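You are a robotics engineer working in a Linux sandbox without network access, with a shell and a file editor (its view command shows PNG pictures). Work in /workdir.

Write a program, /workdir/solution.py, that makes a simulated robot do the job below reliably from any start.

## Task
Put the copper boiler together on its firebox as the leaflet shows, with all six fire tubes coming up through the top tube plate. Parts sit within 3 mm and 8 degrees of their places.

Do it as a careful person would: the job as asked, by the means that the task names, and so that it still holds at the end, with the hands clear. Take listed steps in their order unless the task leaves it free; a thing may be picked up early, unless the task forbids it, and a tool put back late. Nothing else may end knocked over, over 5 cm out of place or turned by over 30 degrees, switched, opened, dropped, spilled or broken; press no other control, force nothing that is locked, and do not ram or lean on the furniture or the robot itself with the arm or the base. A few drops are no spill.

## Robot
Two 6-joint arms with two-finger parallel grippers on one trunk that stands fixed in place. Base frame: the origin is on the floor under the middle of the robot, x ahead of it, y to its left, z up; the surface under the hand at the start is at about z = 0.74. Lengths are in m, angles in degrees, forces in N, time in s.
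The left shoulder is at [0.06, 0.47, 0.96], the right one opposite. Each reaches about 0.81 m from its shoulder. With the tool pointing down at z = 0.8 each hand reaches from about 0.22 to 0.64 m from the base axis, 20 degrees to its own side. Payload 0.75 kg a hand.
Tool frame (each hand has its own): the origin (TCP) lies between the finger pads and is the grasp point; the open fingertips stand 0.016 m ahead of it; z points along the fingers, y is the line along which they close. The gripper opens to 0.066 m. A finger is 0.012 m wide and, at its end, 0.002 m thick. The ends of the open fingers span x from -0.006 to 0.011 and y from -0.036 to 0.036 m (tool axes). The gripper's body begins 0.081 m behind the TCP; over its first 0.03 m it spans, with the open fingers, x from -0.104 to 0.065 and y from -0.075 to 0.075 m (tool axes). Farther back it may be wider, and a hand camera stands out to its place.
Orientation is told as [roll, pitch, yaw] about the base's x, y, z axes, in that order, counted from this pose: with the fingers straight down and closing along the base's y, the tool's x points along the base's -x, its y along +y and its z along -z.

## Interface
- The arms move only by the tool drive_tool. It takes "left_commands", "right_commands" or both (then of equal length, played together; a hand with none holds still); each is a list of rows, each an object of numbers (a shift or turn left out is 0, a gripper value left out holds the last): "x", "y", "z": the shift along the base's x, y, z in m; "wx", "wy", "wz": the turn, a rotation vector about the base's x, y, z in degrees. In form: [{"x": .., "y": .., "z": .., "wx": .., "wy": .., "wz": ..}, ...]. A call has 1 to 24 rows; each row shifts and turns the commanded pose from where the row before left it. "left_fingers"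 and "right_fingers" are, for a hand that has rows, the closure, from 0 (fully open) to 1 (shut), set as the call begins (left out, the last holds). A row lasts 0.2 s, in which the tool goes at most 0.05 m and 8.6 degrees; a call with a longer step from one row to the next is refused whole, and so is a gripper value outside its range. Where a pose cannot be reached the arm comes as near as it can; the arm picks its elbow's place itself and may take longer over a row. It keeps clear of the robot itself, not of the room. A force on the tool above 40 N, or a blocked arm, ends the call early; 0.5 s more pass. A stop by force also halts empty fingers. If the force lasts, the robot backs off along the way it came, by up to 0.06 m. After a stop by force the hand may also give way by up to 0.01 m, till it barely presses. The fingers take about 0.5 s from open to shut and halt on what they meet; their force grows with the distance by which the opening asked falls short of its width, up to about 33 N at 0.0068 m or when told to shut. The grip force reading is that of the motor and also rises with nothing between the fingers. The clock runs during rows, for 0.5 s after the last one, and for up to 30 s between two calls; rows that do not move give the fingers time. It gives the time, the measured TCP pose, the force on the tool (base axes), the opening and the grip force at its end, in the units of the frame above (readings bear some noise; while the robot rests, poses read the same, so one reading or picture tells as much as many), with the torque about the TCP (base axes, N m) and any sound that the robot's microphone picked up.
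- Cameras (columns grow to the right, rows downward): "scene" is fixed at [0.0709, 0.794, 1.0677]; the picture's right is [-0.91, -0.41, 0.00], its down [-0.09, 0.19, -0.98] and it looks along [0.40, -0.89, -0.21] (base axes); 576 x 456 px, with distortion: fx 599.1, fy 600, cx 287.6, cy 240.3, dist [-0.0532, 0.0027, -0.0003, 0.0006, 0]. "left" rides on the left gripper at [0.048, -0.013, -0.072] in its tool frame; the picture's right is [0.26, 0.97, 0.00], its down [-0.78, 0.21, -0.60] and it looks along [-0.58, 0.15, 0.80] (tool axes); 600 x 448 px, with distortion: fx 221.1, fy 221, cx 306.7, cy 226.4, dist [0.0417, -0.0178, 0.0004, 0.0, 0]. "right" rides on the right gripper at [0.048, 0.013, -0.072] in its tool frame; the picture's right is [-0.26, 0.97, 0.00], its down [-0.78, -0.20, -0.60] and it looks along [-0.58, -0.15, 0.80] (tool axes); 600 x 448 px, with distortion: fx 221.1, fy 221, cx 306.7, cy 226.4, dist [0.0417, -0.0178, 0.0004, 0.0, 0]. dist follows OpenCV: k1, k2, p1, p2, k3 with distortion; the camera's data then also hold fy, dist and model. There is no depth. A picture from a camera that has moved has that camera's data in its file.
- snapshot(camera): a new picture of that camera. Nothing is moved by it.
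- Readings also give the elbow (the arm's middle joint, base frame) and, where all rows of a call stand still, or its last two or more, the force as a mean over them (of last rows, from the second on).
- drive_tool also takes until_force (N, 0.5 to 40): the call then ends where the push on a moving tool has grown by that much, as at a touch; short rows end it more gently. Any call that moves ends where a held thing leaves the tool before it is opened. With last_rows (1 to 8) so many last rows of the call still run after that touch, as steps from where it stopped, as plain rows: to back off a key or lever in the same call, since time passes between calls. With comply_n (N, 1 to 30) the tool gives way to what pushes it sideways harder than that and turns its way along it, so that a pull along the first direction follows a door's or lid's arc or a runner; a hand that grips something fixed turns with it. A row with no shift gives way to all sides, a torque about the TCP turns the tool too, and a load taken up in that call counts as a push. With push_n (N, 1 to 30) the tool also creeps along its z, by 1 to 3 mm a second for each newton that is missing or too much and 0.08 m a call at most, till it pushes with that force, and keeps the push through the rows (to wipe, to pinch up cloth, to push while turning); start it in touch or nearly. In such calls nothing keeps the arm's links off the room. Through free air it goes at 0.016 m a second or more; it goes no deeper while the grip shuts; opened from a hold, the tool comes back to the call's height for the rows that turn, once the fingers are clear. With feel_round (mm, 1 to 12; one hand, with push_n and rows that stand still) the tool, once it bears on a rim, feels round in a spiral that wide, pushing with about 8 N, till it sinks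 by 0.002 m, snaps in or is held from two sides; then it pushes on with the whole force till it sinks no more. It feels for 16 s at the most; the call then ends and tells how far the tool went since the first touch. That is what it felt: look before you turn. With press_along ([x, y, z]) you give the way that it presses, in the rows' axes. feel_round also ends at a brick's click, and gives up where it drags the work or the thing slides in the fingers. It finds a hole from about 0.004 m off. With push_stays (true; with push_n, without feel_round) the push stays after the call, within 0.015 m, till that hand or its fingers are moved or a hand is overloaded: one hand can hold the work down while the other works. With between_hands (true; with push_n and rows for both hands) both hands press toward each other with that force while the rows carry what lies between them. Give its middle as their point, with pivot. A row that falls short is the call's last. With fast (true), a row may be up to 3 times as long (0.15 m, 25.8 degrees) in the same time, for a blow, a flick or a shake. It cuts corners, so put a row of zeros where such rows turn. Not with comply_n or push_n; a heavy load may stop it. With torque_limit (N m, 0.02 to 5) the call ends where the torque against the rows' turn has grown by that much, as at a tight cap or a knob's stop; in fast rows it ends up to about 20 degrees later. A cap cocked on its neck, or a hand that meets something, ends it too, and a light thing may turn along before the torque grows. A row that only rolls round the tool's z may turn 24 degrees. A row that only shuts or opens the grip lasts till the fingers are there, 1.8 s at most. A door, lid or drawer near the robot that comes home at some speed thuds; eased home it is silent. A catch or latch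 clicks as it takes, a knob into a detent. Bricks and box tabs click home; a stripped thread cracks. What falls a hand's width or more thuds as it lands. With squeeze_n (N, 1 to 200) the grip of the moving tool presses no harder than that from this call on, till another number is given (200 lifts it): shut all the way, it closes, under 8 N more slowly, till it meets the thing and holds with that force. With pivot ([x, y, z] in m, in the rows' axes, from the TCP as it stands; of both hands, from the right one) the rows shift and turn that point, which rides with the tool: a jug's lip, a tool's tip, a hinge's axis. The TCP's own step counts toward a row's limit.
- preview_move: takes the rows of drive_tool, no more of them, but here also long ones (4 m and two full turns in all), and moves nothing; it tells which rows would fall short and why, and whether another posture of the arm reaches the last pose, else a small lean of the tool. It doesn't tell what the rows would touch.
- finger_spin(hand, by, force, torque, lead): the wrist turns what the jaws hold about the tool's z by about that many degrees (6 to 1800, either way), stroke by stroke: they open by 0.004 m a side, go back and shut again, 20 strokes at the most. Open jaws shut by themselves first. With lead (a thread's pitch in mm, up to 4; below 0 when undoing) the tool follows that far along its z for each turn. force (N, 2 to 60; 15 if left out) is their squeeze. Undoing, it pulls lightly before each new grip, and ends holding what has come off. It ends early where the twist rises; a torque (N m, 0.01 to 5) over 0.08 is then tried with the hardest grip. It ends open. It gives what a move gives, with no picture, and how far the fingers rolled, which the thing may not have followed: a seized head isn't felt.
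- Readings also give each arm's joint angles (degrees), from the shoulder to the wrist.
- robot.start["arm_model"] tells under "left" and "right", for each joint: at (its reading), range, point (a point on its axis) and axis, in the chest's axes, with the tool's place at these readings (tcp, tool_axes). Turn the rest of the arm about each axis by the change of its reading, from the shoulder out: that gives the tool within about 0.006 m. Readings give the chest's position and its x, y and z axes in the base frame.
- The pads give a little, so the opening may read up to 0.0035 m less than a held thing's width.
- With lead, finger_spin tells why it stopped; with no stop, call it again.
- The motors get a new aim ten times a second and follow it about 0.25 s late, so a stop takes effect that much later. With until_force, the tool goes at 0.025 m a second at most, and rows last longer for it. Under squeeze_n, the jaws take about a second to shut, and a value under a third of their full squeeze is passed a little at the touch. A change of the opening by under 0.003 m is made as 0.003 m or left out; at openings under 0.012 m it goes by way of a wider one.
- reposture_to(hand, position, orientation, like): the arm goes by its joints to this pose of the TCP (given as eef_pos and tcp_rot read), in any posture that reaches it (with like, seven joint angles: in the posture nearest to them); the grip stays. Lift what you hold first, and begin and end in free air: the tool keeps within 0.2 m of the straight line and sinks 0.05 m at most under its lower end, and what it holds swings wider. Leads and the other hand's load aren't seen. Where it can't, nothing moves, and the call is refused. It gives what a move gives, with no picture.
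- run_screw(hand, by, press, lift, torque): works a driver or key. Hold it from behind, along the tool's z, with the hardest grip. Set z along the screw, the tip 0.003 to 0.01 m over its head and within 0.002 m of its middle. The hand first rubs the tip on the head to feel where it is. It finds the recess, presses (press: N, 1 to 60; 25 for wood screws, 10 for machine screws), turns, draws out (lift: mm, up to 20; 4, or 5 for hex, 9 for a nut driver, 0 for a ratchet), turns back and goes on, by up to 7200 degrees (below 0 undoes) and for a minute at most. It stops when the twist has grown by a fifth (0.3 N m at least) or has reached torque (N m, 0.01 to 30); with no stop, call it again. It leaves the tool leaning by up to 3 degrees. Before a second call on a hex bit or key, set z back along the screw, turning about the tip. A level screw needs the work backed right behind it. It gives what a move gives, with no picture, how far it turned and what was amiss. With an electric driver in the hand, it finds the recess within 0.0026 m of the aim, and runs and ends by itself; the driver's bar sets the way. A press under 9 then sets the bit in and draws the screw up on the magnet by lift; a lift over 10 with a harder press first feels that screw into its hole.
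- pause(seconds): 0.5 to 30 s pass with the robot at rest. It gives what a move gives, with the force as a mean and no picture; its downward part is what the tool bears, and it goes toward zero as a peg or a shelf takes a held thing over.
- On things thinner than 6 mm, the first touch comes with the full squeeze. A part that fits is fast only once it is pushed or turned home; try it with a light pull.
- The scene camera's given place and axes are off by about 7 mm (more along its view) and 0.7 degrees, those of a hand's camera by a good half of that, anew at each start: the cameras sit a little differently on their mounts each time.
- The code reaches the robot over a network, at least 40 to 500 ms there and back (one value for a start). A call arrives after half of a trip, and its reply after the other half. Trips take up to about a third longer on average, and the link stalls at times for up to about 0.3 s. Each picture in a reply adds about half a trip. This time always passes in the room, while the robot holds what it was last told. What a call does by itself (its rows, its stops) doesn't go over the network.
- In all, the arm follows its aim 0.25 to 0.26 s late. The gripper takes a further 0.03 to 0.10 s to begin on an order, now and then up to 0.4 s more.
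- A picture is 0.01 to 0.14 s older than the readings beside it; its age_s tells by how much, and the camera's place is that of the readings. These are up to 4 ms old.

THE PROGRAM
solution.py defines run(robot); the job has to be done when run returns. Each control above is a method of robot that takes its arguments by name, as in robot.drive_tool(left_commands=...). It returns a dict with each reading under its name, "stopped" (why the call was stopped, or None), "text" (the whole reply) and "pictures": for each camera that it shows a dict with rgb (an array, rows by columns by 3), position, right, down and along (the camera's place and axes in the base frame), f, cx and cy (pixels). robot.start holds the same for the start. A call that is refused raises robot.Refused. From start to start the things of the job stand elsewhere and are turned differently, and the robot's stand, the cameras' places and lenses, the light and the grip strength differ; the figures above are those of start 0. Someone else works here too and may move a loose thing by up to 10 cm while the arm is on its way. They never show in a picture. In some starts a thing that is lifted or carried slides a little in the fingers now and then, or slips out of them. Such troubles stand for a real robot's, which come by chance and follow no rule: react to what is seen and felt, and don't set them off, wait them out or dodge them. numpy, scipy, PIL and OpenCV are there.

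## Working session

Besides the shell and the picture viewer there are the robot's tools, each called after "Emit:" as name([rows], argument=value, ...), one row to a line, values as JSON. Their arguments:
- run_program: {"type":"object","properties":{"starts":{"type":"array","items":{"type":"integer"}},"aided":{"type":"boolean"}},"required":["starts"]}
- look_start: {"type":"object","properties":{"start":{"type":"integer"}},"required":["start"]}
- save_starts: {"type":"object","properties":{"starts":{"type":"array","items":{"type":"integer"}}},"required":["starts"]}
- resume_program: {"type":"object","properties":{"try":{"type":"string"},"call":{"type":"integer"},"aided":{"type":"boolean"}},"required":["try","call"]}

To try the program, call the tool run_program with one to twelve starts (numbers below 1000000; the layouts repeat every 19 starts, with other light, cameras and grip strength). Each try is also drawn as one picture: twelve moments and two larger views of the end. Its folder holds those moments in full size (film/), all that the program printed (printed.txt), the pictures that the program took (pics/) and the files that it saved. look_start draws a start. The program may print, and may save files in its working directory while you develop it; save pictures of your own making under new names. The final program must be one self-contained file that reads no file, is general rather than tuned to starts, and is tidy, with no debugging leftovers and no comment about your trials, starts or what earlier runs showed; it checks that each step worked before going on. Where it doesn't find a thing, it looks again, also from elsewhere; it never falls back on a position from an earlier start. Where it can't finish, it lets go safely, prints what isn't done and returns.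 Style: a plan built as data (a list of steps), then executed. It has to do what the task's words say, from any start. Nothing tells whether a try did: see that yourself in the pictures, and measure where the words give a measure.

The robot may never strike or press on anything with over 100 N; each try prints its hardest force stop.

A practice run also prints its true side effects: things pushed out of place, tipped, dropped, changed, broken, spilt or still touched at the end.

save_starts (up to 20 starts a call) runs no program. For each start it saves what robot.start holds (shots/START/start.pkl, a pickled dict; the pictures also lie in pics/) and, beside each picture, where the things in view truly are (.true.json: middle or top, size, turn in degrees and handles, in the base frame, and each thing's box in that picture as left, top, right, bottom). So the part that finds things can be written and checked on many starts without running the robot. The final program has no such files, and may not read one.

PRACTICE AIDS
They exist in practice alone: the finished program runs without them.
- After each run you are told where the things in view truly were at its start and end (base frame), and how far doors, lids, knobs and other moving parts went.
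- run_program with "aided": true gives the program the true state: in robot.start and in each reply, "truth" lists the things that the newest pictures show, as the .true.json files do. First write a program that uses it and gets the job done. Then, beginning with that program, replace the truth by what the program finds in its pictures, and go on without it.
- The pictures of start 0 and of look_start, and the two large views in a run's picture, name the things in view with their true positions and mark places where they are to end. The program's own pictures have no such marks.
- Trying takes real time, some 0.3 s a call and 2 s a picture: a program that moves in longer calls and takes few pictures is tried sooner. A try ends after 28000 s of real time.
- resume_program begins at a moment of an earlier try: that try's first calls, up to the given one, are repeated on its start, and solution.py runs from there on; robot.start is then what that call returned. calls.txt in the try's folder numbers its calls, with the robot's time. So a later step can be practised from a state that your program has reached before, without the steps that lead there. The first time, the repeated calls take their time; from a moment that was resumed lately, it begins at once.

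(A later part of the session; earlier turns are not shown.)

```bash
cd /workdir/dev; ls; wc -l src/*; cat mk.sh; cat src/1_geometry* src/2_shapes*
```

```text
L.sh
a1.py
a2.py
a3.py
a4.py
built.py
c1.py
c2.py
c3.py
c9.py
cal.py
cal2.py
d1.py
d2.py
d3.py
d4.py
e1.py
e2.py
e3.py
ed.py
explib.py
f1.py
f2.py
f3.py
fits0.pkl
fits1.pkl
g0.py
g1.py
harness.py
lib.py
mk.sh
mount6.pkl
p1.py
q.py
s1.py
s2.py
sh.py
src
src_017
src_old
t1.py
t2.py
t3.py
t4.py
t5.py
t6.py
t7.py
t8.py
t9.py
vis0.py
x1.py
x2.py
x3.py
x4.py
x5.py
x6.py
  100 src/1_geometry.py
  216 src/2_shapes.py
  179 src/3_world.py
  247 src/4_vision.py
  303 src/5_rig.py
  259 src/6_moves.py
  135 src/7_eyes.py
  262 src/8_job.py
 1701 total
#!/bin/bash
# mk.sh            -> final build ; mk.sh dev [extra.py] -> with harness
cd /workdir/dev
if [ "$1" = dev ]; then cat src/*.py harness.py $2 > ../solution.py; else cat src/*.py > ../solution.py; fi
python3 -m py_compile ../solution.py
"""Puts the copper boiler together on its firebox.

One hand carries a part while the other hand's camera watches. Every picture is matched against
the outlines of the known shapes, and a Kalman filter turns the matches into the true poses of the
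hands, the cameras and the parts. Lengths are in mm and angles in radians, except at the robot's
interface.
"""
import functools
import heapq
import itertools
from collections import namedtuple

import cv2
import numpy as np
from numpy.linalg import inv, norm, solve
from scipy.spatial import ConvexHull
from scipy.spatial.transform import Rotation

DEG = np.pi / 180
X, Y, Z = np.eye(3)
HANDS = ("left", "right")
OTHER = {"left": "right", "right": "left"}
SIDE = {"left": 1, "right": -1}


# ---------------------------------------------------------------- poses

def pose(shift=(0, 0, 0), turn=(0, 0, 0)):
    """The 4x4 pose with this origin, turned by this rotation vector."""
    T = np.eye(4)
    T[:3, :3] = cv2.Rodrigues(np.array(turn, float))[0]
    T[:3, 3] = shift
    return T


def turned(axis, angle):
    return pose(turn=axis * angle)


def twisted(twist):
    return pose(twist[:3], twist[3:])


def turn_of(T):
    return Rotation.from_matrix(T[:3, :3]).as_rotvec()


def between(A, B):
    """The shift and the turn, in base axes, that take pose A to pose B."""
    return B[:3, 3] - A[:3, 3], turn_of(B[:3, :3] @ A[:3, :3].T)


def blend(A, B, share):
    shift, turn = between(A, B)
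    return pose(A[:3, 3] + share * shift, share * turn) @ pose(-A[:3, 3]) @ A


def carry(T, points):
    return np.asarray(points) @ T[:3, :3].T + T[:3, 3]


def adjoint(T):
    """Takes a twist from T's own frame to the frame that T is given in."""
    R = T[:3, :3]
    return np.block([[R, np.cross(T[:3, 3], R.T).T], [0 * R, R]])


def unit(v):
    return v / (norm(v, axis=-1, keepdims=True) + 1e-12)


def angle_between(a, b):
    return np.arccos(np.clip(unit(a) @ unit(b), -1, 1))


def radial(angle):
    return np.stack([np.cos(angle), np.sin(angle), 0 * angle], -1)


def spread(shift, degrees):
    """Standard deviations of a twist, from those of its shift and its turn."""
    return np.r_[np.broadcast_to(shift, 3), np.broadcast_to(degrees, 3) * DEG]


def about(place, shift, degrees):
    """The covariance of a body's twist when it shifts at, and turns about, this point or frame."""
    A = adjoint(place if np.ndim(place) == 2 else pose(place))
    return A @ np.diag(spread(shift, degrees) ** 2) @ A.T


def by_cost(option):
    return option[0]


def cov_root(cov):
    values, vectors = np.linalg.eigh(cov)
    return vectors * np.sqrt(np.maximum(values, 0))


DOWN = turned(Y, np.pi)     # the tool with its fingers straight down


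# ---------------------------------------------------------------- shapes

# By what the logarithm of (r, g, b) falls from a thing of this colour to its surroundings.
CONTRAST = {"copper": (3.3, -3.3, 0), "brass": (0, 2, -2), "wood": (5, 0, -5), "blue": (-5, 0, 5),
            "black": (-.83, -.83, -.83), "hole": (-.74, -.74, -.74), "plain": (0, 0, 0),
            "robot": (0, 0, 0)}
COLOURS = list(CONTRAST)
CONTRASTS = np.array(list(CONTRAST.values()))
EDGE_STEP = 3.0


def line_samples(a, b, step=EDGE_STEP):
    """Points along a straight edge, and its direction at each."""
    count = max(1, int(norm(b - a) / step + .37))
    points = a + (np.arange(count)[:, None] + .5) / count * (b - a)
    return points, np.tile(unit(b - a), (count, 1))


def ring_samples(radius, z):
    angles = np.linspace(0, 2 * np.pi, 12 * (1 + int(radius / 7.3)), endpoint=False)
    return radius * radial(angles) + z * Z, radial(angles + np.pi / 2)


def stacked(rows):
    return tuple(np.concatenate(column) for column in zip(*rows))


class Turned:
    """A solid of revolution about z, given by the corners (r, z) of its section."""

    def __init__(self, colour, *corners):
        self.colour, self.traced = COLOURS.index(colour), True
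        self.start = np.array(corners, float)
        self.run = np.roll(self.start, -1, 0) - self.start
        self.rings = [ring_samples(r, z) for r, z in self.start if r > 0]
        self.cloud = np.vstack([ring_samples(r + share * dr, z + share * dz)[0]
                                for (r, z), (dr, dz) in zip(self.start, self.run) if r > 0
                                for share in np.arange(0, 1, 12 / max(12, abs(dz)))])

    def edges(self, eye):
        rows = list(self.rings)
        for (r, z), (dr, dz) in zip(self.start, self.run):
            cosine = (r + dr / dz * (eye[2] - z)) / norm(eye[:2]) if dz > 2 else 1
            for side in (1, -1) if abs(cosine) < 1 else ():
                out = radial(np.arctan2(eye[1], eye[0]) + side * np.arccos(cosine))
                rows.append(line_samples(out * r + Z * z, out * (r + dr) + Z * (z + dz)))
        return stacked(rows)

    def hit(self, eye, rays):
        (r, z), (dr, dz) = self.start.T[:, :, None], self.run.T[:, :, None]
        at_eye, slope = r * dz + dr * (eye[2] - z), dr * rays[:, 2]
        a = dz ** 2 * (1 - rays[:, 2] ** 2) - slope ** 2 + 1e-12
        b = dz ** 2 * (rays[:, :2] @ eye[:2]) - at_eye * slope
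        c = dz ** 2 * (eye[:2] @ eye[:2]) - at_eye ** 2
        t = (np.sqrt(np.maximum(b * b - a * c, 0)) * np.array([[[1]], [[-1]]]) - b) / a
        out = np.hypot(eye[0] + t * rays[:, 0], eye[1] + t * rays[:, 1]) - r
        up = eye[2] + t * rays[:, 2] - z
        along, length = out * dr + up * dz, np.hypot(dr, dz)
        on = (along >= 0) & (along <= length ** 2) & (abs(out * dz - up * dr) < .002 * length)
        return np.where(on & (t > 0), t, np.inf).min((0, 1))

    def distance(self, points):
        offset = np.c_[norm(points[:, :2], axis=1), points[:, 2]][:, None] - self.start
        share = np.clip((offset * self.run).sum(2) / (self.run ** 2).sum(1), 0, 1)
        gap = norm(offset - share[..., None] * self.run, axis=2).min(1)
        rise = offset[..., 1] / (self.run[:, 1] + 1e-9)
        crossings = (rise >= 0) & (rise < 1) & (offset[..., 0] < rise * self.run[:, 0])
        return np.where(crossings.sum(1) % 2, -gap, gap)


class Block:
    """A convex solid between two level rectangles, each given as (x0, x1, y0, y1, z)."""

    def __init__(self, colour, first, second, traced=False):
        self.colour, self.traced = COLOURS.index(colour), traced
        corners = np.array([[(x0, y0, z), (x1, y0, z), (x1, y1, z), (x0, y1, z)]
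                            for x0, x1, y0, y1, z in (first, second)], float)
        self.planes = np.unique(ConvexHull(corners.reshape(-1, 3)).equations.round(5), axis=0)
        self.ends = [(corners[i, j - 1], corners[i, j]) for i in (0, 1) for j in range(4)]
        self.ends += list(zip(*corners))
        self.cloud = np.vstack([*corners] + [line_samples(a, b, max(7, norm(b - a) / 12))[0]
                                             for a, b in self.ends])

    def edges(self, eye):
        return stacked(line_samples(a + 1.5 * unit(b - a), b - 1.5 * unit(b - a), 5)
                       for a, b in self.ends)

    def hit(self, eye, rays):
        slope = rays @ self.planes[:, :3].T + 1e-12
        t = -(self.planes[:, :3] @ eye + self.planes[:, 3]) / slope
        enter = np.where(slope < 0, t, -np.inf).max(1)
        leave = np.where(slope > 0, t, np.inf).min(1)
        return np.where((enter > 0) & (enter < leave), enter, np.inf)

    def distance(self, points):
        return (points @ self.planes[:, :3].T + self.planes[:, 3]).max(1)


def box(colour, x, y, z, traced=False):
    return Block(colour, (*x, *y, z[0]), (*x, *y, z[1]), traced)


class Shape:
    """Some solids, and marks: edges within one colour, as (points, directions, outward, colours)."""

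    def __init__(self, *solids, marks=None):
        self.solids, self.marks = solids, marks
        self.cloud = np.vstack([solid.cloud for solid in solids])
        self.middle = (self.cloud.min(0) + self.cloud.max(0)) / 2
        self.radius = norm(self.cloud - self.middle, axis=1).max()

    def distance(self, points):
        return np.min([solid.distance(points) for solid in self.solids], 0)


def gap_between(a, A, b, B):
    T = inv(B) @ A
    apart = norm(carry(T, a.middle) - b.middle) - a.radius - b.radius
    if apart > 40:
        return apart
    return min(b.distance(carry(T, a.cloud)).min(), a.distance(carry(inv(T), b.cloud)).min())


def gap(bodies, others):
    """The least distance between two sets of bodies, each a (shape, pose)."""
    return min((gap_between(*body, *other) for body in bodies for other in others), default=np.inf)


def hole_marks(radius, z):
    points, directions = ring_samples(radius, z)
    colours = np.full(len(points), COLOURS.index("hole"))
    return stacked((points + centre, directions, points - z * Z, colours) for centre in HOLES)


def finger_marks(opening):
    """The edges that the two fingers show to their own hand's camera."""
    rows = []
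    for side in (1, -1):
        for a, b, out in (((7, 0, 13.2), (2, 0, 13.2), (0, -1, 1)),
                          ((-1.6, .3, 9.9), (-23.3, 6.3, -50), (-1, -1, 0)),
                          ((9.6, 3.6, 10.9), (17.6, 19.6, -27.9), (1, 1, 0))):
            a, b = ((np.array(end) + Y * opening / 2) * (1, side, 1) for end in (a, b))
            points, directions = line_samples(a, b, min(2.5, norm(b - a) / 5))
            rows.append((points, directions, 0 * points + np.multiply(out, (1, side, 1)),
                         np.full(len(points), COLOURS.index("black"))))
    return stacked(rows)


@functools.lru_cache(maxsize=None)
def gripper_shape(hand, opening):
    """A hand in its tool frame: two fingers, the rail, the camera, its mount and the wrist."""
    sections = ((-1.5, 10, 0, 3.5, 14.5), (-18, 18.7, 3, 22, -30), (-27, 30, 5, 27, -60),
                (-27, 33, 3, 27, -81))
    fingers = [Block("robot", *((x0, x1, *sorted((side * (y0 + opening / 2),
                                                  side * (y1 + opening / 2))), z)
                                for x0, x1, y0, y1, z in pair))
               for side in (1, -1) for pair in zip(sections, sections[1:])]
    lens = -13 * SIDE[hand]
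    return Shape(*fingers, box("robot", (-35, 35), (-75, 75), (-111, -81)),
                 box("robot", (35, 68), (lens - 22, lens + 22), (-111, -62)),
                 box("robot", (-104, -35), (-45, 45), (-125, -81)),
                 box("robot", (-40, 40), (-35, 35), (-230, -111)))


# The racks' frame and the firebox's lie on the board, with x pointing away from the robot.
WORKPLACE = np.array([400, 0, 749])     # around where the search begins
TABLE = -9
HOLES = 18.5 * radial(np.arange(30, 360, 60) * DEG)
RACK_SLOTS = [(x, y, 4) for y in (-135, 135) for x in (-64, -30, 4)]
SURROUNDINGS = Shape(box("wood", (-400, 600), (-900, 900), (-60, TABLE)),
                     box("plain", (-195, 95), (-320, 320), (TABLE, 0)),
                     Block("plain", (113, 310, -245, 245, TABLE), (238, 310, -245, 245, 258)))
FOREARM = Shape(box("robot", (-42, 42), (-42, 42), (0, 300)))
PLATFORM = Shape(box("robot", (-400, 182), (-900, 900), (600, 830)))    # in the base frame

# period: the turn about its axis that maps a thing onto itself, 0 if any does;
# grip: the height on it where the pads take it; width: how thick it is there;
# reversible: either end may be down; rolls: it can lie on its side.
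Kind = namedtuple("Kind", "label shape period grip width weight reversible rolls",
                  defaults=(0, 0, 0, False, False))
RACKS = Kind("tube racks", Shape(box("wood", (-80, 20), (-148, -122), (0, 20), True),
                                 box("wood", (-80, 20), (122, 148), (0, 20), True)), 2 * np.pi)
FIREBOX = Kind("firebox", Shape(box("blue", (-54.8, 54.8), (-59.6, 59.6), (0, 13.8), True),
                                Turned("black", (0, 13.8), (35.6, 13.8), (33.8, 44), (0, 44)),
                                Turned("copper", (0, 44), (27, 44), (27, 69.5), (0, 69.5)),
                                box("robot", (-43, -28), (-16, 16), (12, 40)),
                                marks=hole_marks(4.72, 69.5)), 2 * np.pi)
TUBE = Kind("fire tube", Shape(Turned("copper", (0, .3), (4.35, .3), (4.35, 84.5), (0, 84.5))),
            0, grip=79, width=9, weight=.15, reversible=True, rolls=True)
SHELL = Kind("shell", Shape(Turned("copper", (27.6, .2), (29.9, .2), (29.9, 89.8), (27.6, 89.8))),
             0, grip=70, width=60, weight=2, reversible=True, rolls=True)
PLATE = Kind("top tube plate",
             Shape(Turned("copper", (0, 0), (27.1, 0), (27.1, 5.8), (29.9, 5.8), (29.9, 9.7), (7.7, 9.7),
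                          (7.7, 25.5), (0, 25.5)), marks=hole_marks(6.2, 9.7)),
             60 * DEG, grip=22.5, width=16, weight=.7)
HOOD = Kind("smoke hood",
            Shape(Turned("black", (0, 0), (30, 0), (30, 12.4), (14.7, 25.4), (7.9, 28), (7.9, 39.8),
                         (0, 39.8))),
            0, grip=39.3, width=16, weight=.5)
FUNNEL = Kind("funnel",
              Shape(Turned("black", (0, 0), (10.95, 0), (10.95, 55.9), (0, 55.9)),
                    Turned("brass", (0, 55.9), (11.35, 55.9), (13.55, 60.1), (13.55, 62.2), (11.4, 65), (0, 65))),
              0, grip=42, width=22, weight=.3, rolls=True)

# on: what the part goes into or onto. The rest tells where its foot is in the firebox's frame.
# seat: where it ends; over: from where it comes straight down; rims: where it starts to go into or
# over something; let_go: where it is freed.
Step = namedtuple("Step", "label kind on seat over rims let_go")
PLAN = [*(Step(f"fire tube {number}", TUBE, "firebox", HOLES[hole] + 54 * Z, 150, (70,), 62)
          for number, hole in enumerate((0, 5, 4, 1, 2, 3), 1)),
        Step("shell", SHELL, "firebox", 44 * Z, 160, (139, 70), 45),
        Step("top tube plate", PLATE, "shell", 128 * Z, 165, (139,), 128),
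        Step("smoke hood", HOOD, "top tube plate", 138 * Z, 178, (150,), 138),
        Step("funnel", FUNNEL, "smoke hood", 164.5 * Z, 200, (178,), 165)]
```

```bash
cd /workdir/dev; cat src/3_world* src/4_vision*
```

```text
# ---------------------------------------------------------------- the arms' geometry

SHOULDER = {hand: np.array([60, 470 * SIDE[hand], 960]) for hand in HANDS}
LINKS = ((0, 0, 0), (0, 0, 0), (59.55, 0, 300), (0, 0, 300), (0, 0, 0), (0, 0, 0))
WRIST_TO_TCP = 200
FULL_OPENING = 66
LOWEST = np.array([-165, -95, 22, -140, 14, -168]) * DEG     # the joint ranges that are used
HIGHEST = np.array([165, 66, 160, 140, 120, 168]) * DEG


def forward(hand, q):
    """The tool's pose at these joint angles, and each joint's twist in the base frame."""
    T, axes, points = pose(SHOULDER[hand]), [], []
    for link, axis, angle in zip(LINKS, (-SIDE[hand] * Z, Y, Y) + (-SIDE[hand] * Z, Y, -SIDE[hand] * Z), q):
        T = T @ pose(link, axis * angle)
        axes.append(T[:3, :3] @ axis)
        points.append(T[:3, 3])
    return T @ pose(WRIST_TO_TCP * Z), np.c_[np.cross(points, axes), axes].T


def backward(hand, T):
    """The joint angles, with the elbow up, that give the tool this pose, or None."""
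    x, y, z = T[:3, 3] - WRIST_TO_TCP * T[:3, 2] - SHOULDER[hand]
    upper, fore, crank = norm(LINKS[2]), LINKS[3][2], np.arctan2(LINKS[2][0], LINKS[2][2])
    cosine = (x * x + y * y + z * z - upper ** 2 - fore ** 2) / (2 * upper * fore)
    if abs(cosine) > 1:
        return None
    waist, bend = np.arctan2(y, x), np.arccos(cosine)
    lean = np.arctan2(np.hypot(x, y), z) - np.arctan2(fore * np.sin(bend), upper + fore * cosine)
    R = (turned(Z, waist) @ turned(Y, lean + bend))[:3, :3].T @ T[:3, :3]
    sign = -SIDE[hand]
    return np.array([sign * waist, lean - crank, bend + crank, sign * np.arctan2(R[1, 2], R[0, 2]),
                     np.arccos(np.clip(R[2, 2], -1, 1)), sign * np.arctan2(R[2, 1], -R[2, 0])])


def strain(q):
    """How awkward a posture is: 0 for an easy one, infinite outside the ranges."""
    if q is None or (q < LOWEST).any() or (q > HIGHEST).any():
        return np.inf
    return (max(0, 50 - q[2] / DEG) / 15) ** 2 + (max(0, 35 - q[4] / DEG) / 12) ** 2 + .3 * q[3] ** 2


def elbow_pose(hand, q):
    return pose(SHOULDER[hand], -SIDE[hand] * Z * q[0]) @ turned(Y, q[1]) @ pose(LINKS[2], Y * q[2])


def arm_at(hand, T, opening=FULL_OPENING):
    """The bodies of the gripper and of the forearm, with the tool at T."""
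    q = backward(hand, T)
    forearm = [] if q is None else [(FOREARM, elbow_pose(hand, q))]
    return [(gripper_shape(hand, round(opening)), T)] + forearm


def levers(hand, q):
    """For the elbow, the wrist and the tool: their lever (m) about each joint under gravity."""
    T, twists = forward(hand, q)
    points = np.array([elbow_pose(hand, q)[:3, 3], T[:3, 3] - WRIST_TO_TCP * T[:3, 2], T[:3, 3]])
    return -(twists[2] + points[:, 1:2] * twists[3] - points[:, :1] * twists[4]) / 1000


def flaw_effects(hand, q):
    """How far each flaw of an arm turns each joint: offsets, sag of its own, sag under a load."""
    lever, one = levers(hand, q), np.eye(6)
    sags = [one[joint] * lever[point, joint] for point, joint in SAGS]
    return np.vstack([one, sags, (one * lever[2])[1:5]]).T


SAGS = ((0, 1), (1, 1), (2, 1), (1, 2), (2, 2), (2, 3), (2, 4))     # (point, joint)
LOAD = slice(13, 17)
FLAW_SPREAD = np.r_[[2] * 6, [2] * 7, [0] * 4] * DEG
WANDER = spread(.5, .15)    # what the flaws leave unexplained of the tool's pose
WANDER_RANGE = 150          # the travel over which that changes
PICTURE_NOISE = spread((.0005, .0005, .005), .1)    # of a match; the shift is a share of the range


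# ---------------------------------------------------------------- what is where

class World:
    """A tree of frames under the base and the two arms, with one covariance for all their errors."""

    def __init__(self):
        self.cov = np.zeros((0, 0))
        self.slot, self.parent, self.local = {}, {}, {}
        self.joints, self.flaws = {}, {}

    def _reserve(self, name, sigma):
        if name not in self.slot:
            self.slot[name] = slice(len(self.cov), len(self.cov) + len(sigma))
            self.cov = np.pad(self.cov, (0, len(sigma)))
        self._forget(self.slot[name], sigma)

    def _forget(self, slot, sigma):
        self.cov[slot] = self.cov[:, slot] = 0
        self.cov[slot, slot] = np.diag(sigma ** 2)

    def add_arm(self, hand, q, mount):
        self._reserve(hand, FLAW_SPREAD)
        self.joints[hand], self.flaws[hand] = q, np.zeros(len(FLAW_SPREAD))
        self.put(hand + " tool", hand, pose(), WANDER)
        self.put(hand + " camera", hand + " tool", mount, spread(4, .45))

    def put(self, name, parent, local, sigma):
        """Sets a frame anew, at this pose in its parent."""
        self._reserve(name, sigma)
        self.parent[name], self.local[name] = parent, local

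    def frame(self, name):
        """A frame's pose, and its twist in the base frame for each error."""
        J = np.zeros((6, len(self.cov)))
        if name is None:
            return pose(), J
        if name in HANDS:
            effects = flaw_effects(name, self.joints[name])
            T, twists = forward(name, self.joints[name] + effects @ self.flaws[name])
            J[:, self.slot[name]] = twists @ effects
            return T, J
        T, J = self.frame(self.parent[name])
        T = T @ self.local[name]
        J[:, self.slot[name]] = adjoint(T)
        return T, J

    def pose(self, name):
        return self.frame(name)[0]

    def relative(self, name, base):
        """One frame's pose in another, and its twist there, in its own axes, for each error."""
        (A, J), (B, K) = self.frame(name), self.frame(base)
        return inv(B) @ A, adjoint(inv(A)) @ (J - K)

    def tool_at(self, hand, q):
        """Where the tool truly is when the joints read q."""
        return forward(hand, q + flaw_effects(hand, q) @ self.flaws[hand])[0] @ self.local[hand + " tool"]

    def joints_for(self, hand, T):
        """What the joints must read for the tool to be at T, or None."""
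        true = backward(hand, T @ inv(self.local[hand + " tool"]))
        if true is None:
            return None
        return true - flaw_effects(hand, true - self.flaws[hand][:6]) @ self.flaws[hand]

    def arm_moved(self, hand, q):
        shift, turn = between(forward(hand, self.joints[hand])[0], forward(hand, q)[0])
        kept = np.exp(-(norm(shift) + 150 * norm(turn)) / WANDER_RANGE)
        tool = hand + " tool"
        slot = self.slot[tool]
        self.joints[hand], self.local[tool] = q, blend(pose(), self.local[tool], kept)
        self.cov[slot] *= kept
        self.cov[:, slot] *= kept
        self.cov[slot, slot] += np.diag((1 - kept ** 2) * WANDER ** 2)

    def load_changed(self, hand, degrees_per_m):
        self.flaws[hand][LOAD] = 0
        start = self.slot[hand].start
        self._forget(slice(start + LOAD.start, start + LOAD.stop), np.full(4, degrees_per_m * DEG))

    def attach(self, name, parent):
        """From now on the frame moves with this parent."""
        self.local[name], rows = self.relative(name, parent)
        self.parent[name] = parent
        change = np.eye(len(self.cov))
        change[self.slot[name]] = rows
        self.cov = change @ self.cov @ change.T

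    def loosen(self, name, cov):
        self.cov[self.slot[name], self.slot[name]] += cov

    def correct(self, H, information, pull):
        """Takes in a measurement of the twist H x, given in information form."""
        gain = self.cov @ H.T @ inv(np.eye(len(H)) + information @ H @ self.cov @ H.T)
        error = gain @ pull
        self.cov -= gain @ information @ H @ self.cov
        self.cov = (self.cov + self.cov.T) / 2
        for name, slot in self.slot.items():
            if name in HANDS:
                self.flaws[name] += error[slot]
            else:
                self.local[name] = self.local[name] @ twisted(error[slot])


# ---------------------------------------------------------------- matching outlines to pictures

Edges = namedtuple("Edges", "points directions outward colours")
Match = namedtuple("Match", "twist information pull quality count")
EDGE_NOISE = .35    # px, of one point on an edge
EDGE_SWELL = .25    # px, by which blur makes a whole thing look fatter or thinner
SHAPE_ERROR = .13   # mm, by which the shapes are off
GLARE = np.log(235)
SEARCH_RANGE = (222, 520)


def likeness(inside, outside, colours):
    """From 0 to 1, how much two log colours look like the edge of a thing of this colour."""
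    glare = (colours == COLOURS.index("copper")) * (inside[..., 0] > GLARE)
    fall = inside - outside
    return np.clip((fall * CONTRASTS[colours]).sum(-1) + 2 * glare * fall[..., 0], 0, 1)


class View:
    """A picture with its lens. Points are in the camera's frame: right, down, along."""

    def __init__(self, picture):
        self.focal = np.array([picture["f"], picture["fy"]])
        self.centre = np.array([picture["cx"], picture["cy"]])
        self.lens = picture["dist"]
        self.rgb = cv2.GaussianBlur(picture["rgb"].astype(np.float32), (0, 0), .6)
        self.log = np.log(self.rgb + 8)
        self.size = np.array(self.rgb.shape[1::-1])

    def project(self, points):
        flat = points[..., :2] / np.maximum(points[..., 2:], 1e-3)
        r2 = np.minimum((flat ** 2).sum(-1, keepdims=True), 3.6)
        skew = np.array([self.lens[3], self.lens[2]])
        stretch = 1 + self.lens[0] * r2 + self.lens[1] * r2 ** 2 + 2 * (flat @ skew)[..., None]
        return (flat * stretch + skew * r2) * self.focal + self.centre

    def rays(self, pixels):
        points = np.c_[(pixels - self.centre) / self.focal, np.ones(len(pixels))]
        for _ in range(6):
            points[:, :2] += (pixels - self.project(points)) / self.focal
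        return points

    def shows(self, points):
        pixels = self.project(points)
        return (points[..., 2] > 15) & (pixels > 4).all(-1) & (pixels < self.size - 5).all(-1)

    @staticmethod
    def sample(image, pixels):
        return cv2.remap(image, pixels.astype(np.float32), None, cv2.INTER_LINEAR,
                         borderMode=cv2.BORDER_REPLICATE)

    def trace(self, T, edges):
        """The pixels of edges at pose T, their outward normals, and the outward motion per twist."""
        points = carry(T, edges.points)
        pixels = self.project(points)
        flow = np.stack([self.project(points + .01 * axis) - pixels for axis in T[:3, :3].T], -1) * 100
        normals = unit(np.einsum("nij,nj->ni", flow, edges.directions)[:, ::-1] * (-1, 1))
        motion = np.einsum("ni,nij->nj", normals, flow)
        sign = np.sign((motion * edges.outward).sum(1))[:, None]
        return pixels, sign * normals, sign * np.c_[motion, np.cross(edges.points, motion)]

    def contrast(self, pixels, step, colours):
        """From 0 to 1, how much each pixel looks like the edge of a thing of its colour."""
        return likeness(self.sample(self.log, pixels - step), self.sample(self.log, pixels + step), colours)

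    def nearest_edges(self, pixels, normals, colours, reach):
        """How far along each normal the likeliest edge lies, and how clear it is."""
        offsets = np.arange(-reach - 3, reach + 3.01, .5)
        line = pixels[:, None] + offsets[:, None] * normals[:, None]
        across = normals[:, None, ::-1] * (-1, 1)
        rgb = np.mean([self.sample(self.rgb, line + k * across) for k in (-1, 0, 1)], 0)
        log, offsets = np.log(rgb + 8), offsets[6:-6]
        slope = norm(rgb[:, 7:-5] - rgb[:, 5:-7], axis=2)
        clear = likeness(log[:, 2:-10], log[:, 10:-2], colours[:, None])
        clear[:, [0, -1]] = 0
        clear[:, 1:-1] *= (slope[:, 1:-1] >= slope[:, :-2]) & (slope[:, 1:-1] > slope[:, 2:])
        merit = clear * np.sqrt(slope) * np.exp(-.5 * (offsets / (.6 * reach)) ** 2)
        rows, best = np.arange(len(pixels)), np.clip(merit.argmax(1), 1, len(offsets) - 2)
        a, b, c = (slope[rows, best + k] for k in (-1, 0, 1))
        peak = .25 * np.clip((a - c) / np.minimum(a - 2 * b + c, -1e-6), -1, 1)
        return offsets[best] + peak, clear[rows, best]


def cast(bodies, points):
    """The range and the colour of what the camera sees toward each point among (shape, pose)s."""
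    rays = unit(points)
    reach, colour = np.full(len(rays), np.inf), np.full(len(rays), -1)
    for shape, T in bodies:
        middle = carry(T, shape.middle)
        near = np.flatnonzero(middle @ middle - (rays @ middle) ** 2 < shape.radius ** 2)
        for solid in shape.solids if len(near) else ():
            t = solid.hit(-T[:3, 3] @ T[:3, :3], rays[near] @ T[:3, :3])
            first = t < reach[near]
            reach[near[first]], colour[near[first]] = t[first], solid.colour
    return reach, colour


def outline(view, shape, T, others):
    """The edges of a shape at pose T that the camera sees against something of another colour."""
    bodies, eye = others + [(shape, T)], -T[:3, 3] @ T[:3, :3]

    def keep(edges, chosen):
        return Edges(*(column[chosen] for column in edges))

    def beside(edges, pixels):
        """How far behind the edges, and in what colour, the scene lies so many pixels outside."""
        ranges = norm(edges.points - eye, axis=1)
        offset = edges.outward * ranges[:, None] * pixels / view.focal[0]
        reach, colour = cast(bodies, carry(T, edges.points + offset))
        return reach - ranges, colour

    rows = []
    for solid in shape.solids:
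        if solid.traced:
            points, directions = solid.edges(eye)
            across = unit(np.cross(points - eye, directions))
            rows += [(points, directions, side * across, np.full(len(points), solid.colour))
                     for side in (1, -1)]
    edges = Edges(*stacked(rows))
    edges = keep(edges, view.shows(carry(T, edges.points)))
    for pixels in (.2, 2):
        behind, colour = beside(edges, -pixels)
        edges = keep(edges, (colour == edges.colours) & (abs(behind) < 6 + 6 * pixels))
        behind, colour = beside(edges, pixels)
        edges = keep(edges, (colour != edges.colours) & (colour != COLOURS.index("robot"))
                     & (behind > -4 - 3 * pixels))
    if shape.marks:
        marks = Edges(*shape.marks)
        marks = keep(marks._replace(outward=unit(marks.outward)), view.shows(carry(T, marks.points)))
        for pixels in (-2, 2):
            marks = keep(marks, abs(beside(marks, pixels)[0]) < 4)
        edges = Edges(*stacked([edges, marks]))
    return edges


def rough_guesses(view, T, edges, root):
    """The few twists, in units of their spread, that put the outline on the most contrast."""
    _, normals, motion = view.trace(T, edges)
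    doubt = np.sqrt(np.mean(((motion @ root) ** 2).sum(1)))
    if doubt < 1.5:
        return np.zeros((1, 6))
    some = np.linspace(0, len(normals) - 1, min(len(normals), 150)).astype(int)
    random, guesses = np.random.default_rng(0), np.zeros((1, 6))
    for scatter, children, kept in ((1.3, int(min(4000, 150 * doubt)), 40), (.35, 25, 12), (.12, 25, 3)):
        brood = guesses.repeat(children, 0)
        guesses = np.vstack([guesses, brood + scatter * random.normal(size=brood.shape)])
        twists = guesses @ root.T
        turns = Rotation.from_rotvec(twists[:, 3:]).as_matrix()
        points = edges.points[some] @ turns.transpose(0, 2, 1) + twists[:, None, :3]
        step = normals[some] * np.clip(.25 * scatter * doubt, 2, 4)
        score = view.contrast(view.project(carry(T, points)), step, edges.colours[some]).mean(1)
        guesses = guesses[np.argsort(.004 * (guesses ** 2).sum(1) - score)[:kept]]
    return guesses


def settle(view, T, edges, root, guess, reaches):
    """Pulls an outline onto the picture's edges. Gives the new guess and the match."""
    state = np.r_[guess, 0]
    error = SHAPE_ERROR * view.focal[0] / norm(carry(T, edges.points.mean(0)))
    noise, swell = np.hypot(EDGE_NOISE, error), np.full(len(edges.points), np.hypot(EDGE_SWELL, error))
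    for reach in reaches:
        pixels, normals, _ = view.trace(T @ twisted(root @ state[:6]), edges)
        offsets, clear = view.nearest_edges(pixels, normals, edges.colours, reach)
        found = pixels + offsets[:, None] * normals
        for _ in range(3):
            pixels, _, motion = view.trace(T @ twisted(root @ state[:6]), edges)
            miss = ((found - pixels) * normals).sum(1) - swell * state[6]
            weight = clear / (1 + (miss / (.25 * reach)) ** 2) ** 2 / noise ** 2
            A = np.c_[motion @ root, swell]
            step = solve(A.T * weight @ A + np.eye(7), A.T @ (weight * miss) - state)
            before, state = state, state + step
    A = np.c_[motion, swell]
    information = A.T * weight @ A + np.diag([0] * 6 + [1])
    pull = A.T @ (weight * (miss + A @ np.r_[root @ before[:6], before[6]]))
    shared = information[:6, 6] / information[6, 6]
    quality = np.mean((clear > .3) & (abs(miss) < max(1, 2.6 * noise)))
    return state[:6], Match(root @ state[:6], information[:6, :6] - np.outer(shared, information[6, :6]),
                            pull[:6] - shared * pull[6], quality, len(miss))


def match(view, T, cov, edges_at):
    """Matches a body expected at pose T, with this covariance of its twist. None if it is hidden."""
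    root, edges = cov_root(cov), edges_at(T)
    if len(edges.points) < 12:
        return None
    tries = [settle(view, T, edges, root, guess, (5, 3, 2))
             for guess in rough_guesses(view, T, edges, root)]
    guess, best = max(tries, key=lambda tried: tried[1].quality - .004 * tried[0] @ tried[0])
    edges = edges_at(T @ twisted(best.twist))
    if len(edges.points) < 12:
        return None
    return settle(view, T, edges, root, guess, (3, 2, 2))[1]


def is_convincing(view, shape, T, found):
    """Whether a match at pose T covers most of a shape, and fills it with the right colour."""
    edges = outline(view, shape, T, [])
    if not found or found.quality < .66 or not 12 < len(edges.points) < found.count / .6:
        return False
    pixels, normals, _ = view.trace(T, edges)
    inside = view.sample(view.log, (pixels - 2 * normals)[None])[0]
    pale = inside.mean(1) > np.percentile(view.log.mean(2), 70) - .5
    grey = (inside[:, 0] - inside[:, 1] < .22) & (inside[:, 0] < GLARE)
    wrong = pale & (edges.colours == COLOURS.index("black")) | grey & (edges.colours == COLOURS.index("copper"))
    return wrong.mean() < .3


def resting_poses(kind):
    """The ways that a thing can rest on a level surface: first standing, then on its side."""
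    half = min(kind.period / 2, 45 * DEG)
    yield [turned(Z, turn) for turn in np.arange(-half, half + .01, 15 * DEG)]
    if kind.rolls:
        lying = pose(Z * kind.shape.cloud[:, 0].max(), Y * np.pi / 2)
        yield [turned(Z, turn * DEG) @ lying for turn in range(0, 180 if kind.reversible else 360, 12)]


def sweep(view, surface, shape, rests, known):
    """Slides a shape over a level surface in the picture. Gives its likeliest poses there.

    The known things hide what lies behind them, and their own edges don't count.
    """
    pixels = np.mgrid[0:view.size[1]:3, 0:view.size[0]:3][::-1].transpose(1, 2, 0)
    rays = unit(view.rays(pixels.reshape(-1, 2)))
    eye, level = inv(surface)[:3, 3], rays @ surface[:3, :3]
    reach, colour = cast(known, rays)
    height = eye[2] + np.minimum(reach, 5000) * level[:, 2]
    free = (level[:, 2] < -.1) & (height < np.where(colour == COLOURS.index("plain"), 80, 8))
    mask = cv2.resize(free.reshape(pixels.shape[:2]).astype(np.float32), None, fx=3, fy=3)
    options = []
    for rest in rests:
        middle = carry(rest, shape.middle)
        spots = eye - middle + level[free] * (middle[2] - eye[2]) / level[free, 2:]
        spots = spots[(abs(spots[:, :2]) < SEARCH_RANGE).all(1) & (norm(spots - eye, axis=1) < 2.1 * view.focal[0])]
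        cells, members = np.unique(np.round(spots / 90), axis=0, return_inverse=True)
        for group in (spots[members.ravel() == cell] for cell in range(len(cells))):
            T = surface @ pose(group.mean(0)) @ rest
            edges = outline(view, shape, T, [])
            if len(edges.points) >= 12:
                edges = Edges(*(column[::1 + len(column) // 60] for column in edges))
                step = 3 * view.trace(T, edges)[1]
                at = view.project(carry(T, edges.points) + ((group - group.mean(0)) @ surface[:3, :3].T)[:, None])
                score = (view.contrast(at, step, edges.colours) * view.sample(mask, at - step)).mean(1)
                options.append((score.max(), pose(group[score.argmax()]) @ rest))
    options.sort(key=lambda option: -option[0])
    return [T for score, T in options[:6] if score > max(.15, .6 * options[0][0])]
```

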